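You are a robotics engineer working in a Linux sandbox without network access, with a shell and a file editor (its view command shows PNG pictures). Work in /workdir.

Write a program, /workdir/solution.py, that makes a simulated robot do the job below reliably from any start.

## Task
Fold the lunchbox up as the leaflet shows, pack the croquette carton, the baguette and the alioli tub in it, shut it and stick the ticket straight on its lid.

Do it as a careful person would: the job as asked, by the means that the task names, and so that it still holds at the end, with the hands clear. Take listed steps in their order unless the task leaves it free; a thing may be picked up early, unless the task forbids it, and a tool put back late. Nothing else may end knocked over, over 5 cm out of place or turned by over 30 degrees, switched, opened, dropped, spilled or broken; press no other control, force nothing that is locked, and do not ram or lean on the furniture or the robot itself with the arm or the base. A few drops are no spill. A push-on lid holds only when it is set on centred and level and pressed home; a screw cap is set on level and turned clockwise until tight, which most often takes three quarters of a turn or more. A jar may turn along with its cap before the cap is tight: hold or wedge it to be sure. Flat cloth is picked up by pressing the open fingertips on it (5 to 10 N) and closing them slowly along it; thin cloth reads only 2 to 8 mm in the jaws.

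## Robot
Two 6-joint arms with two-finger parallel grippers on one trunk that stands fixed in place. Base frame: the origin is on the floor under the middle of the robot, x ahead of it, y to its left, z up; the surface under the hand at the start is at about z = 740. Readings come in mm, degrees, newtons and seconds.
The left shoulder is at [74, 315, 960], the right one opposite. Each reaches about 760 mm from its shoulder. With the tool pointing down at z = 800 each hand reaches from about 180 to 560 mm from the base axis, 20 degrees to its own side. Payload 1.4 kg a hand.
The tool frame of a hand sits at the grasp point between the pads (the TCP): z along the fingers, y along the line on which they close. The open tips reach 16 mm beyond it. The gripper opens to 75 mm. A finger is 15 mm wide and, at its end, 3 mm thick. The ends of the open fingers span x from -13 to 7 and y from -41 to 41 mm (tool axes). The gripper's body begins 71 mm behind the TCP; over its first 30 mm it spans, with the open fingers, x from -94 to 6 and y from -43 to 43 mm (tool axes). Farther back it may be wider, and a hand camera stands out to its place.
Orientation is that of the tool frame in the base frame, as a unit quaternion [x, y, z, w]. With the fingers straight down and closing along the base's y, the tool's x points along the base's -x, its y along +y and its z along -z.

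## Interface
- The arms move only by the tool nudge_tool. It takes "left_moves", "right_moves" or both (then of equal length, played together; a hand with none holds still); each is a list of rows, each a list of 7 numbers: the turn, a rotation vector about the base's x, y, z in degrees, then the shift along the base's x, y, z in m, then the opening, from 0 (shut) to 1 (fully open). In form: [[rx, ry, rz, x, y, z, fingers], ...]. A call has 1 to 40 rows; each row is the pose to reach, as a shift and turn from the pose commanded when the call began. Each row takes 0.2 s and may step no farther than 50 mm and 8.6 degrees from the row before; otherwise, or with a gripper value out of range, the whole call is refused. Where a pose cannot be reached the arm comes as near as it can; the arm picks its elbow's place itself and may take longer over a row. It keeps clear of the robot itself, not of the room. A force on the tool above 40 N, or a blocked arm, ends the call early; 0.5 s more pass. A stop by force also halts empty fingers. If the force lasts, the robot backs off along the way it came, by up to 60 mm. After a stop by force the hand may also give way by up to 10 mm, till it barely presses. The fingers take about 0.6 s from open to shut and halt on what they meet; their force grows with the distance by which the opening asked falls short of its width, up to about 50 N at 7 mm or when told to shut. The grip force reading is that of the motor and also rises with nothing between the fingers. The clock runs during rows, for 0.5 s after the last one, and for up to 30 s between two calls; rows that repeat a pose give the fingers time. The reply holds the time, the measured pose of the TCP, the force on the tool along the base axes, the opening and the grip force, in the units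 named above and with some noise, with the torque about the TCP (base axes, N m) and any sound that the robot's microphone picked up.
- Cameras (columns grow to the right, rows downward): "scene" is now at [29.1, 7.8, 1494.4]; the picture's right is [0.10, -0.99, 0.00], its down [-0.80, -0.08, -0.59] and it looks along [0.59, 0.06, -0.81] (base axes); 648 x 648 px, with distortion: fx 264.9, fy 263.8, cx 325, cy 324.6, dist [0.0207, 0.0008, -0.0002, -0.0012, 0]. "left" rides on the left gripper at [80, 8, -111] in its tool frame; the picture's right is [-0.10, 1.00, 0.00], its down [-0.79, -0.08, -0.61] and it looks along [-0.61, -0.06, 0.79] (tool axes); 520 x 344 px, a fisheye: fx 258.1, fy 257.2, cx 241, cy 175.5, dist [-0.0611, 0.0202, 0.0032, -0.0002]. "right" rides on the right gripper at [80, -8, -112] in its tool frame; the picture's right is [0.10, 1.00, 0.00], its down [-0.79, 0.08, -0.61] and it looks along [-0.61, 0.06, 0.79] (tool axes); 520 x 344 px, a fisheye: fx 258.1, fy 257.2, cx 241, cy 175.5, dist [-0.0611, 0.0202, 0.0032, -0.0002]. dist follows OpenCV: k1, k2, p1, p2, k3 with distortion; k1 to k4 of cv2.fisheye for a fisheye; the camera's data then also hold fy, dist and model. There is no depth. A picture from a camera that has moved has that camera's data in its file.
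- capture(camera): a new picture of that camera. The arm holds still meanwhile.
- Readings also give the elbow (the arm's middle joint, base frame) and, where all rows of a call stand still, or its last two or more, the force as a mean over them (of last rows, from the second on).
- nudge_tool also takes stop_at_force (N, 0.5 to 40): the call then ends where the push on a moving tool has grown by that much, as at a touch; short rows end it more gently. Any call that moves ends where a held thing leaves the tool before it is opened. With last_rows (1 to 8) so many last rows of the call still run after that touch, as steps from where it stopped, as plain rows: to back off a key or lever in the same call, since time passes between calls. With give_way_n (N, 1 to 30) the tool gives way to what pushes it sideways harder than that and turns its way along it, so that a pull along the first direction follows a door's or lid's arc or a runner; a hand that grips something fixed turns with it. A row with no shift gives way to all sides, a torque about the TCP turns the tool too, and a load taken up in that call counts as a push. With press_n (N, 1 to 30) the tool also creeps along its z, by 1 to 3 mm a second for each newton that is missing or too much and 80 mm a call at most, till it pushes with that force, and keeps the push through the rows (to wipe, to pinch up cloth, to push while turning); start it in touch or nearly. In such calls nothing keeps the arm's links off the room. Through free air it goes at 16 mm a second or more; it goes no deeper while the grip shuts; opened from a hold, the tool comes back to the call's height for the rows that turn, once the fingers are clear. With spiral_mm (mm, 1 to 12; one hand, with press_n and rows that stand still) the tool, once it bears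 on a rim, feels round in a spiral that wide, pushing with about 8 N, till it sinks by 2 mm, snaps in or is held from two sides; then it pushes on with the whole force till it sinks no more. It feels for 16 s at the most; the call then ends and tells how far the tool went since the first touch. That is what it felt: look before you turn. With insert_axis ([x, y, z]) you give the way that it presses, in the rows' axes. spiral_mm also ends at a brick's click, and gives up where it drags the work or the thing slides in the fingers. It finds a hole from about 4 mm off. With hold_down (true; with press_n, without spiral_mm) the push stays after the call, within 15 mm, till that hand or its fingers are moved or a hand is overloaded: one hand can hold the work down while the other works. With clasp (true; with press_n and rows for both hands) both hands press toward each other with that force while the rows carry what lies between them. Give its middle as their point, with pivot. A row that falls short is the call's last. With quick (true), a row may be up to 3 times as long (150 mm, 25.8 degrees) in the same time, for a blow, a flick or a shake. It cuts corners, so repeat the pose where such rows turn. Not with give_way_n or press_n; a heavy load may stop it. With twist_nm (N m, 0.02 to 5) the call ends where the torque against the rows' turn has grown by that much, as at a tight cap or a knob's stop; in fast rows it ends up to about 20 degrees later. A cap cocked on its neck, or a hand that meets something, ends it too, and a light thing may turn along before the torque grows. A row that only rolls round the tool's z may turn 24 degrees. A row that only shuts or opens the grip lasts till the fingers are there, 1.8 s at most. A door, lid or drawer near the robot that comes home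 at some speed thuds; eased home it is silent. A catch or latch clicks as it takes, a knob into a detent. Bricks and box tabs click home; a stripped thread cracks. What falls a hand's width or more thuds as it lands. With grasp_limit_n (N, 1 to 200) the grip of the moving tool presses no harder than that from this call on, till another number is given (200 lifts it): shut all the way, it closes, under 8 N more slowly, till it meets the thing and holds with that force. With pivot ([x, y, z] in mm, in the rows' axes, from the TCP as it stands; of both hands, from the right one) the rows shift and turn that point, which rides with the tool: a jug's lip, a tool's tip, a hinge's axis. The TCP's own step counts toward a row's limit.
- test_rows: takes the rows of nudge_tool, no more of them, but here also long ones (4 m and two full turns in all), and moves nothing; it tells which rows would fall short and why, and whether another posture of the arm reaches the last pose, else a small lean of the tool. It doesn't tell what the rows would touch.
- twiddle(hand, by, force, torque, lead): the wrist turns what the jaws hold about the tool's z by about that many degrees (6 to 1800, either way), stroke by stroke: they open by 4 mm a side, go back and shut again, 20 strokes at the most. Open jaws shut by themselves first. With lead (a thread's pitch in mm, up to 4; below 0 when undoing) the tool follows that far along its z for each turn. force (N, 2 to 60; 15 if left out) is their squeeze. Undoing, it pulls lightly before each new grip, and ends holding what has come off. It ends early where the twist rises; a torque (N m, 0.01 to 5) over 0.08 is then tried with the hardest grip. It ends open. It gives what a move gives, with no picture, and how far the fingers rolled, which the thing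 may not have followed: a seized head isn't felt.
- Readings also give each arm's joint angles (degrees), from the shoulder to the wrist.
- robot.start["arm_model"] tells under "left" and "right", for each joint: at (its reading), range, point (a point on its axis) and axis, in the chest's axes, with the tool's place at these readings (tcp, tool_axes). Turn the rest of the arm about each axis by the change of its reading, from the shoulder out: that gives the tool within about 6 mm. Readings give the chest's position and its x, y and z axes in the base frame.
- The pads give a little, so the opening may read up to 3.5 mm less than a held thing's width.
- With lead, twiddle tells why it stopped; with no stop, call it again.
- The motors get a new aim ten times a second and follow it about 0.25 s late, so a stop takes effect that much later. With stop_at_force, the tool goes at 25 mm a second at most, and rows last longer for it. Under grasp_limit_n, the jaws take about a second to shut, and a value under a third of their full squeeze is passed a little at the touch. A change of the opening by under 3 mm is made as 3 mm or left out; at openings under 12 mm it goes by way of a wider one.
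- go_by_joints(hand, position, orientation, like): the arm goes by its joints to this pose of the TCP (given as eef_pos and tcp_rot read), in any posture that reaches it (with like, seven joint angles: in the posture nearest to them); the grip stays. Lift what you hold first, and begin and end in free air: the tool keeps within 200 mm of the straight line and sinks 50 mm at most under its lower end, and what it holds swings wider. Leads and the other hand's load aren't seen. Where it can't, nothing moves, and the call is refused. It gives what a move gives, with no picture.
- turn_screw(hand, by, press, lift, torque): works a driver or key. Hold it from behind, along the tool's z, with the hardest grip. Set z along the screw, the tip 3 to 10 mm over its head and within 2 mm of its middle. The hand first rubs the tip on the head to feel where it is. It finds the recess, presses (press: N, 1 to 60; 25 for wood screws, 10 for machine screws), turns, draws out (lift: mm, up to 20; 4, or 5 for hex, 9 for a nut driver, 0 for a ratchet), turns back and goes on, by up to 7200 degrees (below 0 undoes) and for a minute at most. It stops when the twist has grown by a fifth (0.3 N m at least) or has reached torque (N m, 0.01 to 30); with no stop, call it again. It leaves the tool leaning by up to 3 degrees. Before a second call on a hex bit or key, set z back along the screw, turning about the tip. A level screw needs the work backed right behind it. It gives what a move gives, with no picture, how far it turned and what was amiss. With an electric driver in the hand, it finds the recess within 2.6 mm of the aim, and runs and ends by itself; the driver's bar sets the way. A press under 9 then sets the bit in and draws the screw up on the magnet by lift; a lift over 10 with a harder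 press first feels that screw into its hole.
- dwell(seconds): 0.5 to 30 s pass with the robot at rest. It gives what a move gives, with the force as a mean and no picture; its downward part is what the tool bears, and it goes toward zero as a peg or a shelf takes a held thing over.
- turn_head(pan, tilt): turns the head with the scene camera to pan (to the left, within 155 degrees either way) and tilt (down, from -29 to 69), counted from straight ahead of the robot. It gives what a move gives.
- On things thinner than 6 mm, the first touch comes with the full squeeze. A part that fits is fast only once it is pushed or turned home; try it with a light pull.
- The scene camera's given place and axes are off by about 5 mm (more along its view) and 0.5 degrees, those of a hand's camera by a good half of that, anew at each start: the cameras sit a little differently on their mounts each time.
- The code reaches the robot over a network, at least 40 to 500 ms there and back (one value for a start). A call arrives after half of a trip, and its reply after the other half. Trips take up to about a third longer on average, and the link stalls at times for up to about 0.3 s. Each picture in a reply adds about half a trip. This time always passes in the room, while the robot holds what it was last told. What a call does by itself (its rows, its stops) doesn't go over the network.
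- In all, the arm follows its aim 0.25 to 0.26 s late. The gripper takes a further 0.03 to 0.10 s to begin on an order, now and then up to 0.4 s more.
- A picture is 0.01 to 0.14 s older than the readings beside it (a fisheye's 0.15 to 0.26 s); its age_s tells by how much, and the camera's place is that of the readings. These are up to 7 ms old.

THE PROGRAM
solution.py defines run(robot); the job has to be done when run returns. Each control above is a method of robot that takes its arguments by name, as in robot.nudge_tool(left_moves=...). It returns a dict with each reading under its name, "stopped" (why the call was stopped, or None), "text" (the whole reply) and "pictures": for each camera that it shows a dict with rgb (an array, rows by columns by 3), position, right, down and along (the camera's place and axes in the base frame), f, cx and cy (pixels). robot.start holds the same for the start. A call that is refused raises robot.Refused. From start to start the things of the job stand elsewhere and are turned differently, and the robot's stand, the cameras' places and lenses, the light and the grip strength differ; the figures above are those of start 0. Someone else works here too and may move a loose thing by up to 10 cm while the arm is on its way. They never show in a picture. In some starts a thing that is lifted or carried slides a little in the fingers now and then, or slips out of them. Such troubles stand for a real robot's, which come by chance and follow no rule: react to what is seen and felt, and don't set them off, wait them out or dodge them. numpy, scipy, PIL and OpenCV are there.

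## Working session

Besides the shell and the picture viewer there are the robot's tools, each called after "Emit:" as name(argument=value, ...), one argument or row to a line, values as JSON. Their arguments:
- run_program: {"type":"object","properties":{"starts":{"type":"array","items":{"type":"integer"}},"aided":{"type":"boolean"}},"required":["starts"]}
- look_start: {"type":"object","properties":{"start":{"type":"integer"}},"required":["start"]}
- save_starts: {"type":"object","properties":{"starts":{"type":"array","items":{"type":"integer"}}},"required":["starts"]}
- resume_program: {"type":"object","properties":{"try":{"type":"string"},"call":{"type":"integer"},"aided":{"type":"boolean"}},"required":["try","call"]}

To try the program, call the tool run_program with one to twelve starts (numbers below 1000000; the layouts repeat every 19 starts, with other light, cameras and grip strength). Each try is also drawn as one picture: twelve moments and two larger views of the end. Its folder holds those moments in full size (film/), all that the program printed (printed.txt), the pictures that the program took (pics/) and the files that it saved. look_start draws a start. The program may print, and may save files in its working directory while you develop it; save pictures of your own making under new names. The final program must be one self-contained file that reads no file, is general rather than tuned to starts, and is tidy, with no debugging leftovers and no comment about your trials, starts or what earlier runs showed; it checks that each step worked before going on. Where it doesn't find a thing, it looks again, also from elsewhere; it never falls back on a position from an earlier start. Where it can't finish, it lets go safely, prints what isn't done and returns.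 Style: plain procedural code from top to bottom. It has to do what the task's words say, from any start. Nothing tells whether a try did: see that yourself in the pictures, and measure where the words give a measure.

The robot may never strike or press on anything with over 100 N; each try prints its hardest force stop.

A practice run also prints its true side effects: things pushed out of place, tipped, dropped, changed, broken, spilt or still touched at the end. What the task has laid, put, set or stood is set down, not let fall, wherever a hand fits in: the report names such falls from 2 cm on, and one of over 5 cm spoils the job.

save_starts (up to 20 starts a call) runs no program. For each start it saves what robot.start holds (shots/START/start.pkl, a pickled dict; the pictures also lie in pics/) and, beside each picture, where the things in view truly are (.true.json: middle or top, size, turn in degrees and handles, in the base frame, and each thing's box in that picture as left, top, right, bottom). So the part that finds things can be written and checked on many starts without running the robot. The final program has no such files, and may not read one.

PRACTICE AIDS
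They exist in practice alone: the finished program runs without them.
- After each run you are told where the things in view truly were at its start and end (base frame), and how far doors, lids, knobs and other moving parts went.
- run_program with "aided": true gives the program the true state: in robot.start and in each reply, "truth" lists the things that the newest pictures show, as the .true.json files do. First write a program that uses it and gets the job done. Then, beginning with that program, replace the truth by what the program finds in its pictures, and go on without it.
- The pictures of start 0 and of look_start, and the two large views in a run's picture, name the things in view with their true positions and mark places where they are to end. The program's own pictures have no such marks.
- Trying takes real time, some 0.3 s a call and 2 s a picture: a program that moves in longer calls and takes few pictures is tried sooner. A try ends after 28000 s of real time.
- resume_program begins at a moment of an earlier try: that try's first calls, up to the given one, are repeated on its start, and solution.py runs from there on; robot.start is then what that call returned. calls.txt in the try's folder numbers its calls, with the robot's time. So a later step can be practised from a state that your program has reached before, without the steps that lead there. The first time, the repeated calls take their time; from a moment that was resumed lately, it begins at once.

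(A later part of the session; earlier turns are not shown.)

```bash
cd /workdir && ls && wc -l src/*.py
```

```text
boxm.py
build.py
cal5.py
core.py
data
dbg.py
dev.py
dry.py
e1.py
e2.py
lib0.py
lid.py
mk.py
model.py
pack.py
pics
runs
shots
solution.py
src
start0
steps.py
ticket.py
tmp
   416 src/a_motion.py
   118 src/b_model.py
   206 src/c_sight.py
   260 src/c_track.py
   495 src/d_tray.py
   312 src/e_pack.py
   228 src/f_lid.py
    84 src/g_ticket.py
   130 src/h_run.py
  2249 total
```

```bash
cd /workdir && cat src/f_lid.py
```

```text
# ---------------------------------------------------------------- the lid

def lid_lean():
    """How far the lid leans forward from upright."""
    return fold("back") + fold("lid") - 90


def beside_lid(hand, out, forward, gap, **options):
    """A way for a hand that comes from the side, with its front fingertip so far ahead of the lid."""
    height, swing = {"left": (110, 74), "right": (132, 56)}[hand]
    u = 62 - (height - 64.5) * sin(lid_lean()) - forward + gap / 2
    return way(at(u, SIDE[hand] * out, height), held(180 - 90 * SIDE[hand], swing), gap, **options)


def come_beside_lid(hand, w):
    if norm(goal_pose(hand)[0] - w["p"]) > 75:
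        go(hand, *travel(hand, w["p"] + 40 * UP, held(180 - 90 * SIDE[hand], 35), w["gap"]), squeeze=200)
    go(hand, w)


def clamp_lid():
    """Holds the lid upright in the left hand, across its left wing."""
    come_beside_lid("left", beside_lid("left", 175, 20, 40))
    look("lid")
    wing = 54 * sin(fold("left wing"))
    go("left", beside_lid("left", 165, 20 + wing, 40 + wing))
    settle("left")
    go("left", beside_lid("left", 79, 20 + wing, 40 + wing, speed=70))
    S["folds"].update({"lid": 90 - fold("back"), "left wing": 0})
    go("left", beside_lid("left", 79, 20, 40))
    settle("left")
    grip_card("left")


def leave_lid(hand):
    relax(hand)
    out = abs(in_box(tip_pose(hand)[0])[1])
    go(hand, beside_lid(hand, out, 18, 30, rows=2), beside_lid(hand, out, 64, 75, rows=4))
    probe("opened", hand)
    go(hand, beside_lid(hand, 110, 64, 75, speed=60), beside_lid(hand, 175, 50, 75, speed=100))


def fold_wing(hand):
    def on_wing(angle, radius, gap, push):
        S["folds"][hand + " wing"] = angle
        return beside_lid(hand, 91.7 + radius * cos(angle) + 2 * sin(angle), radius * sin(angle) - 2 * cos(angle), gap,
                          force=-push * along(cos(angle), SIDE[hand] * sin(angle), 0), lever=-SIDE[hand] * gap / 2, speed=45)

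    come_beside_lid(hand, beside_lid(hand, 175, -22, 0))
    go(hand, beside_lid(hand, 122, -22, 0, speed=80))
    settle(hand)
    for place in ((0, 30, 0, 0.5), (25, 31, 0, 2), (50, 32, 18, 2.5), (75, 33, 44, 2.5), (100, 34, 46, 2.5),
                  (125, 35, 38, 2.5), (155, 36, 18.5, 1.2)):
        follow(hand, on_wing(*place), braced=True, limit=2.5)
        probe("wing %d" % place[0], hand)
    brace(OTHER[hand], at(0, 0, 0))
    S["folds"][hand + " wing"] = 85
    leave_lid(hand)
    look(hand + " wing")


def crease_wing(hand):
    for _ in range(3):
        fold_wing(hand)
        if fold(hand + " wing") > 78:
            return


def on_tuck(knee, angle, radius, gap=0.0, lean=None, push=0.0, press=0.0, moment=0.0, rows=1):
    """A way for the right hand's upper fingertip on the outside of the tuck flap, whose crease is at u = knee."""
    S["folds"]["tuck"] = angle
    lean = angle if lean is None else lean
    p = at(knee - radius * sin(angle) - gap / 2 * cos(lean), 10, 184.5 + radius * cos(angle) - gap / 2 * sin(lean))
    force = along(-push * cos(angle), 0, -push * sin(angle) - press)
    return way(p, held(270, 42, -lean), gap, force, along(0, -moment, 0), -gap / 2, 60, rows)


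def crease_tuck():
    """Folds the tuck flap while the left hand holds the lid, and ends with the flap in the right hand."""
    p, R = tip_pose("left")
    p, normal = in_box(p), R[:, 1] @ turned(S["box"][2])
    knee = p[0] - normal[1:] @ (vec(10, 184.5) - p[1:]) / normal[0]
    rest = min(fold("tuck"), 70)
    w = on_tuck(knee, rest, 17)
    go("right", way(at(45, -190, 215), held(270, 45), 45), way(w["p"] + along(0, -100, 20), w["R"]), way(w["p"], speed=80))
    settle("right")
    grip_card("right")
    brace("left", w["p"], torque=along(0, 0.15, 0))
    go("right", *[on_tuck(knee, angle, 17, moment=0.27) for angle in (15, 40, 62, 80) if angle > rest])
    probe("rolled", "right")
    brace("left", w["p"])
    go("right", on_tuck(knee, 45, 20, 0, 50), on_tuck(knee, 40, 30, 30, 60), on_tuck(knee, 45, 41, 30, 70))
    for angle, push in ((70, 3.5), (95, 6), (115, 6), (132, 6)):
        follow("right", on_tuck(knee, angle, 41, 30, 76, push), limit=2.5, braced=True)
        probe("push %d" % angle, "right")
    brace("left", w["p"])
    go("right", on_tuck(knee, 125, 41, 30, 76, 2), on_tuck(knee, 95, 41, 36, 76), on_tuck(knee, 85, 24, 40, 77),
       on_tuck(knee, 79, 22, rows=4), on_tuck(knee, 79, 22, press=9, rows=2))
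    probe("handle", "right")


def refold_wings():
    """Folds each wing farther while the other hand holds the front wall; a folded wing leaves no room to clamp the lid."""
    for hand, side in SIDE.items():
        go(hand, *travel(hand, at(-68, side * 150, 150), held(180 - 90 * side, 52), 34), way(at(-68, side * 70, 78)), squeeze=200)
        go(hand, way(at(-63, side * 64, 50), speed=50), way(gap=0, rows=4), way(force=-2 * UP, rows=2), squeeze=30)
        probe("holding", hand)
        crease_wing(OTHER[hand])
        let_go(hand, 34, (-6, side * 6, 30), (-6, side * 100, 100))


def crease_lid_flaps():
    square_tray()
    if fold("left wing") > 40:
        refold_wings()
        return
    clamp_lid()
    crease_wing("right")
    crease_tuck()
    leave_lid("left")
    crease_wing("left")
    relax("right")
    p = tip_pose("right")[0] - 8 * UP
    go("right", way(p, held(270, 42, -72), 41, rows=4), way(p + along(-55, -30, 0), held(270, 42, -66), speed=80))
    S["folds"]["tuck"] = 79
    look("lid", "tuck", "left wing", "right wing")


def on_knee(lean, press, clear=0.0, speed=50, rows=1):
    """A way for the back of the right hand's lower finger on the crease between lid and tuck flap."""
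    S["folds"]["lid"] = lean
    p = at(80 - 121 * sin(lean), 0, 63.5 + 120 * cos(lean) + clear + np.interp(lean, (73, 90), (0, 5)))
    return way(p, held(270, 42, -52), 0, along(-0.44 * press * max(0, 1 - lean / 25), 0, -press), speed=speed, rows=rows)


def crease_lid():
    """Swings the lid down and lets it spring back. If it was caught before, the wings are first folded farther."""
    if S["attempt"] and lid_lean() < 22:
        refold_wings()
        park("left")
    start = lid_lean()
    w = on_knee(start, 0, 25, 120)
    go("right", *travel("right", above(at(-30, -40, 0), 245), w["R"], 0, 100), w, on_knee(start, 0, 8))
    settle("right")
    go("right", on_knee(start, 0, speed=20), on_knee(start, 5, rows=2))
    for lean, press in ((12, 5), (25, 4.5), (40, 4), (49, 3.5), (64, 3), (81, 3.5)):
        if lean > start:
            follow("right", on_knee(lean, press), limit=2, stride=20)
            probe("lid %d" % lean, "right")
            require((tip_pose("right")[0] - goal_pose("right")[0])[2] < 22, "the lid is caught")
    go("right", on_knee(60, 0.5), on_knee(45, 0, 20))
    look("lid")


def astride_knee(lean, tuck, radius=42.0, gap=None, tilt=None):
    """A way for the right hand with one fingertip on the tuck flap and the other on the lid."""
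    S["folds"].update(lid=lean, tuck=tuck)
    knee = vec(62 - 120 * sin(lean), -5, 64.5 + 120 * cos(lean))
    off_lid, off_flap = (vec(cos(angle), 0, sin(angle)) for angle in (lean, lean + tuck))
    tip = knee + radius * vec(-sin(lean + tuck), 0, cos(lean + tuck)) + 1.5 * off_flap
    tilt = max(0, lean + tuck / 2 - 90) if tilt is None else tilt
    gap = gap or (1.5 + (knee - tip) @ off_lid) / cos(lean - tilt)
    force = -max(0, lean - 45) / 10 * off_lid - max(0, tuck - 87) / 12 * off_flap
    return way(at(*tip + gap / 2 * vec(cos(tilt), 0, sin(tilt))), held(270, 18, -tilt), gap, along(*force), speed=50)


def on_lid(lean, press, rows=1):
    """A way for the right hand's back fingertip on the outside of the lid."""
    S["folds"].update(lid=lean, tuck=90)
    p = at(62 - 95 * sin(lean) + 2 * cos(lean) - 33 * cos(20), -5, 64.5 + 95 * cos(lean) + 2 * sin(lean) - 33 * sin(20))
    return way(p, held(270, 15, -20), 66, -press * UP, lever=-33, speed=45, rows=rows)


def watch_lid():
    """Looks at the lid from low down on both sides, after it has had time to creep open."""
    move({hand: [*travel(hand, at(-10, SIDE[hand] * 150, 170), held(180 - 75 * SIDE[hand], 35), 75),
                 way(at(-10, SIDE[hand] * 130, 135), held(180 - 75 * SIDE[hand], 52))] for hand in HANDS})
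    take(S["robot"].dwell(seconds=8))
    look("lid")


def come_onto_lid(w):
    go("right", *travel("right", w["p"] + along(-15, 0, 50), w["R"], 70, 120), way(w["p"] + along(-8, 0, 25)))
    settle("right")
    go("right", w)
    probe("astride", "right")


def back_box():
    """Sets the left fingers against the back wall, so that the lunchbox cannot slide away."""
    R = held(110, 48, -35)
    go("left", *travel("left", at(85, 170, 130), R, 0), hover("left", at(92, 10, 85), R, speed=150), squeeze=200)
    go("left", way(at(84, 10, 50), R, speed=80), way(at(67, 10, 50), speed=25))
    settle("left")
    probe("backed", "left")


def tuck_in():
    """Steers the tuck flap in behind the front wall."""
    back_box()
    start = lid_lean()
    come_onto_lid(astride_knee(start, 80, gap=70, tilt=start - 32))
    for place in ((start + 2, 100), (max(start + 3, 54), 112), (59, 113), (64, 110, 38), (70, 104, 31)):
        follow("right", astride_knee(*place), limit=2, braced=True)
        probe("lid %d" % place[0], "right", "left")
    brace("left", at(0, 0, 0))
    for lean in (73, 81):
        follow("right", on_lid(lean, 3), limit=3)
        probe("lid %d" % lean, "right")


def shut_lid():
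    """Presses the lid home, after tucking its flap in unless that is in already."""
    if lid_lean() < 68:
        tuck_in()
    else:
        park("left")
        come_onto_lid(on_lid(lid_lean(), 0))
    follow("right", on_lid(89, 3), limit=3)
    probe("lid 89", "right")
    go("right", on_lid(90, 8), on_lid(90, 8, 3), on_lid(90, 15), on_lid(90, 15, 3))
    probe("pressed", "right")
    go("right", on_lid(90, 3, 3), way(rows=4), way(goal_pose("right")[0] + 30 * UP, speed=30), way(at(0, -60, 180), held(250, 35)))
    if goal_pose("left")[0][2] < TABLE + 100:
        go("left", way(at(84, 10, 62), speed=50), hover("left", at(80, 60, 130)))
    watch_lid()
```

```bash
cd /workdir && cat src/a_motion.py
```

```text
"""Folds the lunchbox, packs it, shuts it and sticks the ticket on its lid.

The flat blank first serves to calibrate the cameras and the soft arms. From then on a model of its panels is fitted to the pictures
to tell where it lies and how far each crease is folded. The steps are listed in STEPS at the end; each is checked before the next.
Units: mm, degrees, newtons, and N m for moments.
"""
import re

import cv2
import numpy as np
from scipy.ndimage import map_coordinates
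from scipy.spatial.transform import Rotation

HANDS = ("left", "right")
SIDE = {"left": 1, "right": -1}
OTHER = {"left": "right", "right": "left"}
TABLE = 740.0
UP = np.array([0.0, 0.0, 1.0])
DOWN = np.diag([-1.0, 1.0, -1.0])

# What is known so far: the arms, the cameras, the box with its folds, and the other things.
S = {}


class Trouble(Exception):
    """A step did not go as it should."""


def require(condition, complaint):
    if not condition:
        raise Trouble(complaint)


# ---------------------------------------------------------------- geometry

def vec(*v):
    return np.array(v, float)


def sin(a):
    return np.sin(np.radians(a))


def cos(a):
    return np.cos(np.radians(a))


def norm(v):
    return np.linalg.norm(v, axis=-1)


def unit(v):
    return v / (norm(v)[..., None] + 1e-9)


def rot(v):
    return cv2.Rodrigues(np.radians(np.asarray(v, float)))[0]


def rotvec(R):
    return np.degrees(Rotation.from_matrix(R).as_rotvec())


def turned(yaw):
    return rot([0, 0, yaw])


def heading(v):
    return np.degrees(np.arctan2(v[1], v[0]))


def wrapped(angle, period=360):
    return (angle + period / 2) % period - period / 2


def cross(a, b):
    return a[..., [1, 2, 0]] * b[..., [2, 0, 1]] - a[..., [2, 0, 1]] * b[..., [1, 2, 0]]


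# ---------------------------------------------------------------- the arms

JOINTS = [0, 1, 3, 4, 5, 6]
STIFFNESS = vec(80, 80, 80, 10, 10, 10)
FRICTION = vec(0.4, -0.11, -0.1, 0.25, 0.64, 0.64)
FRICTION_GROWTH = vec(0, 0.00343, 0.00373, 0.0091, 0.0032, 0)
SAG = vec(0, 0.13, 0.15, 0, 0, 0)
FLEX = vec(0, 0.0003, 0.0002, 0.0021, 0.002, 0.01)
STRAIGHT_ELBOW = 16
TIP = vec(1, 0, 14.5)
PALM = vec(6, 0, -71)

# An arm's calibration: joint offsets, turn and shift of its camera, turn and shift of its shoulder.
USUAL_CALIBRATION = vec(0, 0.85, -0.1, 0, 0, 0, 0, 0, 0, 0, 0, -2.5, 0, -0.8, 0, 0, 0, 0)
CALIBRATION_SPREAD = vec(0.4, 0.4, 0.5, 3, 3, 3, 0.25, 0.25, 0.25, 3, 3, 2.5, 0.4, 0.4, 0.7, 12, 9, 4)


def setup(robot):
    S.update(robot=robot, last=robot.start, clicks=0, braced={}, anchor=None, fallen=None, toppled=False, packed=[], locked=[],
             folds={}, things={}, doubted=np.zeros(3), scene=dict(calibration=np.zeros(6)))
    chest = UP * round(robot.start["chest position"][2])
    for hand in HANDS:
        model, picture = robot.start["arm_model"][hand], robot.start["pictures"][hand]
        S[hand] = dict(at=np.array(model["at"])[JOINTS], limits=np.array(model["range"])[JOINTS],
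                       points=np.array(model["point"])[JOINTS] + chest, axes=unit(np.array(model["axis"])[JOINTS]),
                       tcp=model["tcp"] + chest, tool=Rotation.from_matrix(np.array(model["tool_axes"]).T).as_matrix(),
                       calibration=USUAL_CALIBRATION, gap=min(75.0, robot.start[hand + "_finger_gap"]), extra=np.zeros(3), load=None)
        S[hand]["limits"][2, 0] = STRAIGHT_ELBOW
        read_joints(hand)
        forget_aim(hand, False)
        p, R = chain(hand, S[hand]["q"])[:2]
        S[hand]["mount"] = (R.T @ (picture["position"] - p), R.T @ camera_axes(picture))


def camera_axes(picture):
    return Rotation.from_matrix(np.c_[picture["right"], picture["down"], picture["along"]]).as_matrix()


def chain(hand, q):
    """The TCP, the tool's axes and the joints' points and axes, as the robot reckons them."""
    arm = S[hand]
    R, t, points, axes = np.eye(3), np.zeros(3), np.empty((6, 3)), np.empty((6, 3))
    for i in range(6):
        points[i], axes[i] = R @ arm["points"][i] + t, R @ arm["axes"][i]
        R = R @ rot(arm["axes"][i] * (q[i] - arm["at"][i]))
        t = points[i] - R @ arm["points"][i]
    return R @ arm["tcp"] + t, R @ arm["tool"], points, axes


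def true_chain(hand, q, calibration=None):
    """The same as they really are, with the point between the fingertips in place of the TCP."""
    c = S[hand]["calibration"] if calibration is None else calibration
    _, R, points, axes = chain(hand, q)
    flex = -FLEX * cross(axes, points[5] + R @ [30, 0, 70] - points)[:, 2]
    p, R, points, axes = chain(hand, q + c[:6] + flex)
    B = rot(c[12:15])
    t = points[0] + c[15:] - B @ points[0]
    return B @ (p + R @ TIP) + t, B @ R, points @ B.T + t, axes @ B.T


def solve(hand, p, R, q, model=true_chain):
    """The joint angles near q for a pose, and by how much they miss it."""
    limits = S[hand]["limits"]
    for _ in range(50):
        now, R_now, points, axes = model(hand, q)
        error = np.r_[p - now, 150 * cv2.Rodrigues(R @ R_now.T)[0].ravel()]
        if norm(error) < 0.02:
            break
        J = np.r_[cross(axes, now - points).T, 150 * axes.T]
        step = np.degrees(np.linalg.solve(J.T @ J + (30 + 150 * min(norm(error), 60)) * np.eye(6), J.T @ error))
        q = np.clip(q + step * min(1, 15 / np.abs(step).max()), limits[:, 0] + 2, limits[:, 1] - 2)
    return q, norm(error)


def read_joints(hand):
    q = np.array(S["last"][hand + "_joint angles"])[JOINTS]
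    S[hand]["q"] = solve(hand, np.array(S["last"][hand + "_eef_pos"]), chain(hand, q)[1], q, chain)[0]


def forget_aim(hand, unsure=True):
    S[hand].update(aim=S[hand]["q"], goal=S[hand]["q"], force=np.zeros(6), unsure=unsure)


def tip_pose(hand):
    return true_chain(hand, S[hand]["q"])[:2]


def goal_pose(hand):
    return true_chain(hand, S[hand]["goal"])[:2]


def gap_of(hand):
    return S["last"][hand + "_finger_gap"]


def take(reply):
    S["last"] = reply
    S["clicks"] += sum(line.count("click") for line in reply["text"].split("\n") if line.startswith("heard"))
    for hand in HANDS:
        read_joints(hand)
    return reply


def short_rows(rows):
    """Rows of joint aims, with more put between them where one would be too long."""
    out = [{hand: (S[hand]["aim"], None) for hand in rows[0]}]
    for row in rows:
        before, parts = out[-1], 1
        for hand in row:
            (p0, R0), (p1, R1) = chain(hand, before[hand][0])[:2], chain(hand, row[hand][0])[:2]
            parts = max(parts, int(norm(p1 - p0) / 46) + 1, int(norm(rotvec(R1 @ R0.T)) / 8.2) + 1)
        for k in np.arange(1, parts + 1) / parts:
            out.append({hand: (before[hand][0] * (1 - k) + q * k, gap) for hand, (q, gap) in row.items()})
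    return out[1:]


def aim_anew(hand):
    """Gives the arm a known aim again after a stop, or after a row has fallen short."""
    for shift in (0, 8, 20):
        p, R = chain(hand, S[hand]["q"])[:2]
        p = p + shift * vec(1, SIDE[hand] / 2, 0.5)
        try:
            take(S["robot"].go_by_joints(hand=hand, position=p.tolist(), orientation=Rotation.from_matrix(R).as_quat().tolist()))
        except S["robot"].Refused:
            continue
        forget_aim(hand, False)
        S[hand]["aim"] = solve(hand, p, R, S[hand]["q"], chain)[0]
        return
    forget_aim(hand)


def send(aims, **options):
    """Plays each hand's list of (joint aim, gap). It goes on after a passing jolt, but not after a lasting push or a second jolt."""
    jolts = 0
    rows = [{hand: a[min(i, len(a) - 1)] for hand, a in aims.items()} for i in range(max(map(len, aims.values())))]
    while rows:
        rows, moves = short_rows(rows), {}
        part = rows[:40]
        for hand in part[0]:
            p0, R0 = chain(hand, S[hand]["aim"])[:2]
            poses = [(*chain(hand, row[hand][0])[:2], row[hand][1]) for row in part]
            moves[hand + "_moves"] = [np.r_[rotvec(R @ R0.T), (p - p0) / 1000, np.clip(gap / 75, 0, 1)].tolist() for p, R, gap in poses]
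        reply = take(S["robot"].nudge_tool(**moves, **options))
        short = {hand: int(row) for hand, row in re.findall(r"(left|right) hand out of reach\D*(\d+)", reply["text"])}
        for hand in part[0]:
            S[hand]["aim"], S[hand]["gap"] = part[min([len(part), *short.values()]) - 1][hand]
        if short and not reply["stopped"]:
            shortfall = max(norm(tip_pose(hand)[0] - goal_pose(hand)[0]) for hand in aims)
            for hand in short:
                aim_anew(hand)
            require(shortfall < 15, "a hand fell short of its place")
            return
        if not reply["stopped"]:
            rows = rows[40:]
            continue
        take(S["robot"].dwell(seconds=1))
        slipped = "left the tool" in reply["text"]
        jolts += not slipped
        if slipped and S["left"]["load"] or jolts > 1 or max(norm(S["last"][hand + "_contact_force"]) for hand in HANDS) > 35:
            for hand in HANDS:
                forget_aim(hand)
            raise Trouble("something slipped out of the fingers" if slipped else "a hand was stopped on its way")
        row = int(re.search(r"stopped\D*(\d+)", reply["text"]).group(1))
        rows = [{**{hand: (S[hand]["aim"], S[hand]["gap"]) for hand in HANDS}, **r} for r in rows[min(row, len(part)) - 1:]]
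        for hand in HANDS:
            S[hand].update(aim=S[hand]["q"], unsure=True)


def way(p=None, R=None, gap=None, force=(0, 0, 0), torque=(0, 0, 0), lever=0.0, speed=150.0, rows=1, free=False):
    """A waypoint for the fingertips, free if well clear of everything. The force acts so far along the tool's y; None keeps what is."""
    return dict(p=p, R=R, gap=gap, force=vec(*force), torque=vec(*torque), lever=lever, speed=speed, rows=rows, free=free)


def trace(hand, ways):
    """The joint angles, gap and wrench for each row along the ways."""
    q, gap, wrench = S[hand]["goal"], S[hand]["gap"], S[hand]["force"]
    p, R = goal_pose(hand)
    steps = []
    for w in ways:
        p1, R1, gap = (old if w[key] is None else w[key] for key, old in (("p", p), ("R", R), ("gap", gap)))
        wrench1 = np.r_[w["force"], cross(w["lever"] * R1[:, 1], w["force"]) + 1000 * w["torque"]]
        turn = rotvec(R1 @ R.T)
        count = int(np.ceil(max(w["rows"], norm(p1 - p) / (0.2 * w["speed"]), norm(turn) / min(6.5, 2 + 0.04 * w["speed"]))))
        for k in np.arange(1, count + 1) / count:
            q, miss = solve(hand, p + (p1 - p) * k, rot(turn * k) @ R, q)
            require(miss < (60 if w["free"] else 28), "a place is out of reach")
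            steps.append((q, gap, wrench + (wrench1 - wrench) * k))
        p, R, wrench = p1, R1, wrench1
    return steps


def push_offset(hand, q, wrench):
    """How far the soft joints have to be aimed beyond q to exert the wrench."""
    p, _, points, axes = true_chain(hand, q)
    return np.degrees((cross(axes, p - points) @ wrench[:3] + axes @ wrench[3:]) / 1000 / STIFFNESS)


def dead_band(hand, q):
    """How far each joint's aim has to lead before the joint moves; it grows with the weight that the joint bears."""
    _, R, points, axes = chain(hand, q)
    levers = points[4] - points
    levers[4] = points[5] + 100 * R[:, 2] - points[4]
    return FRICTION + FRICTION_GROWTH * np.abs(cross(axes, levers)[:, 2])


def compensate(hand, steps):
    before, limits, aims = S[hand]["q"], S[hand]["limits"], []
    for q, gap, wrench in steps:
        push, band = push_offset(hand, q, wrench), dead_band(hand, q)
        side = np.clip((q - before) / 0.06, -1, 1)
        side = np.where((np.abs(push) > 0.5 * band) & (np.abs(q - before) <= 0.15), np.sign(push), side)
        aims.append((np.clip(q + push + side * band - SAG, limits[:, 0] + 0.5, limits[:, 1] - 0.5), gap))
        before = q
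    return aims


def move(ways, squeeze=None):
    """Takes each hand along its ways; squeeze limits the grip from now on."""
    steps = {hand: trace(hand, w) for hand, w in ways.items()}
    aims, S["braced"] = S["braced"], {}
    for hand in steps:
        aims[hand] = compensate(hand, steps[hand])
        S[hand]["goal"], _, S[hand]["force"] = steps[hand][-1]
    send(aims, **({"grasp_limit_n": squeeze} if squeeze else {}))
    for hand in steps:
        if S[hand]["unsure"] and ways[hand][-1]["free"]:
            aim_anew(hand)


def go(hand, *ways, squeeze=None):
    move({hand: ways}, squeeze)


def settle(hand, tolerance=1.0):
    """Corrects the aim until the fingertips are at their goal."""
    arm = S[hand]
    for _ in range(4):
        if norm(tip_pose(hand)[0] - goal_pose(hand)[0]) <= tolerance:
            return
        error, lead, band = arm["goal"] - arm["q"], arm["aim"] - arm["q"], dead_band(hand, arm["q"])
        pulling = (np.sign(lead) == np.sign(error)) & (np.abs(lead) > 0.6 * band)
        aim = np.where(pulling, arm["aim"] + error, arm["goal"] + 0.9 * np.sign(error) * band - SAG)
        send({hand: [(np.where(np.abs(error) > 0.07, aim, arm["q"] + 0.5 * lead), arm["gap"])]})


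def relax(hand):
    """Takes all push off the hand where it stands."""
    S[hand].update(goal=S[hand]["q"], force=np.zeros(6))
    send({hand: [(S[hand]["q"], S[hand]["gap"])] * 2})


def brace(hand, point, force=(0, 0, 0), torque=(0, 0, 0)):
    """Has the hand bear this load as well, from the other hand's next move on."""
    arm, force = S[hand], vec(*force)
    wrench = arm["force"] + np.r_[force, cross(point - goal_pose(hand)[0], force) + 1000 * vec(*torque)]
    S["braced"] = {hand: [(arm["goal"] + push_offset(hand, arm["goal"], wrench) - SAG, arm["gap"])]}


def follow(hand, *ways, limit=5.0, stride=12.0, braced=False):
    """Goes along the ways in short calls, and after each adds the push that it takes to keep the fingertips on them."""
    arm = S[hand]
    extra = arm["extra"] * np.any(arm["force"])
    for w in ways:
        (p0, R0), gap0, force0 = goal_pose(hand), arm["gap"], arm["force"][:3] - extra
        turn = rotvec(w["R"] @ R0.T)
        count = int(np.ceil(max(1, (norm(w["p"] - p0) + abs(w["gap"] - gap0) / 2) / stride)))
        for k in np.arange(1, count + 1) / count:
            part = dict(w, p=p0 + (w["p"] - p0) * k, R=rot(turn * k) @ R0, gap=gap0 + (w["gap"] - gap0) * k,
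                        force=force0 + (w["force"] - force0) * k + extra)
            if braced:
                brace(OTHER[hand], part["p"], -part["force"])
            go(hand, part, dict(part, rows=1))
            p, _, points, axes = true_chain(hand, arm["q"])
            levers = cross(axes, p - points)
            extra = extra + 0.7 * np.linalg.solve(levers.T @ (levers / STIFFNESS[:, None]) / 1000, part["p"] - p)
            arm["extra"] = extra = unit(extra) * min(limit, norm(extra))


def bearing(hand, p):
    return heading(S[hand]["points"][0] - p) % 360


def attitude(camera, swing=0.0, tilt=0.0):
    """The tool with its camera toward that azimuth, swung toward the camera and tilted toward a finger."""
    return turned(camera - 180) @ rot([tilt, 0, 0]) @ rot([0, -swing, 0]) @ DOWN


def wrist_turn(hand, p, R):
    return wrapped(heading(cross(UP, R[:, 1])) - bearing(hand, p))


def posture(hand, p, R):
    """The joint angles for a pose that is well within reach, or None."""
    q, miss = solve(hand, p, R, vec(bearing(hand, p) - 180, 30, 90, 20, 90, -wrist_turn(hand, p, R)))
    return q if miss < 1 and q[2] > 28 and abs(q[3]) < 80 and abs(q[5]) < 111 else None


def hover(hand, p, R=None, gap=None, speed=250):
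    """A way to p in free air, with the tool leant toward the shoulder as far as it takes to get there."""
    R = goal_pose(hand)[1] if R is None else R
    axis = unit(cross(UP, S[hand]["points"][0] - p))
    lean = next((a for a in range(0, 61, 4) if posture(hand, p, rot(a * axis) @ R) is not None), 0)
    return way(p, rot(lean * axis) @ R, gap, speed=speed, free=p[2] > TABLE + 95)


def travel(hand, p, R, gap=None, speed=220):
    """Ways through free air that turn the wrist the way round that its range allows."""
    p0, R0 = goal_pose(hand)
    turn0, turn1 = wrist_turn(hand, p0, R0), wrist_turn(hand, p, R)
    lean0, lean1 = attitude(bearing(hand, p0) + turn0).T @ R0, attitude(bearing(hand, p) + turn1).T @ R
    ways = []
    for k in (0.25, 0.5, 0.75, 1):
        between = p0 + (p - p0) * k
        upright = attitude(bearing(hand, between) + turn0 + (turn1 - turn0) * k)
        ways.append(hover(hand, between, upright @ rot(k * rotvec(lean1 @ lean0.T)) @ lean0, gap, speed))
    return ways


def above(p, height):
    return vec(p[0], p[1], TABLE + height)


def lift(hand, height=130):
    p = goal_pose(hand)[0]
    go(hand, way(p + 15 * UP, speed=50), hover(hand, above(p, height)))


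def park(*hands):
    """Takes the hands up and aside, out of the scene camera's view of the table, and opens those that are empty."""
    ways = {}
    for hand in hands:
        p, home = goal_pose(hand)[0], vec(250, SIDE[hand] * 430, 980)
        if norm(p - home) > 5:
            ways[hand] = [hover(hand, above(p, max(p[2] - TABLE, 160))), way(home, attitude(180, 5), speed=250, free=True),
                          way(gap=None if S[hand]["load"] else 75, rows=2, free=True)]
    if ways:
        move(ways, 200)
```

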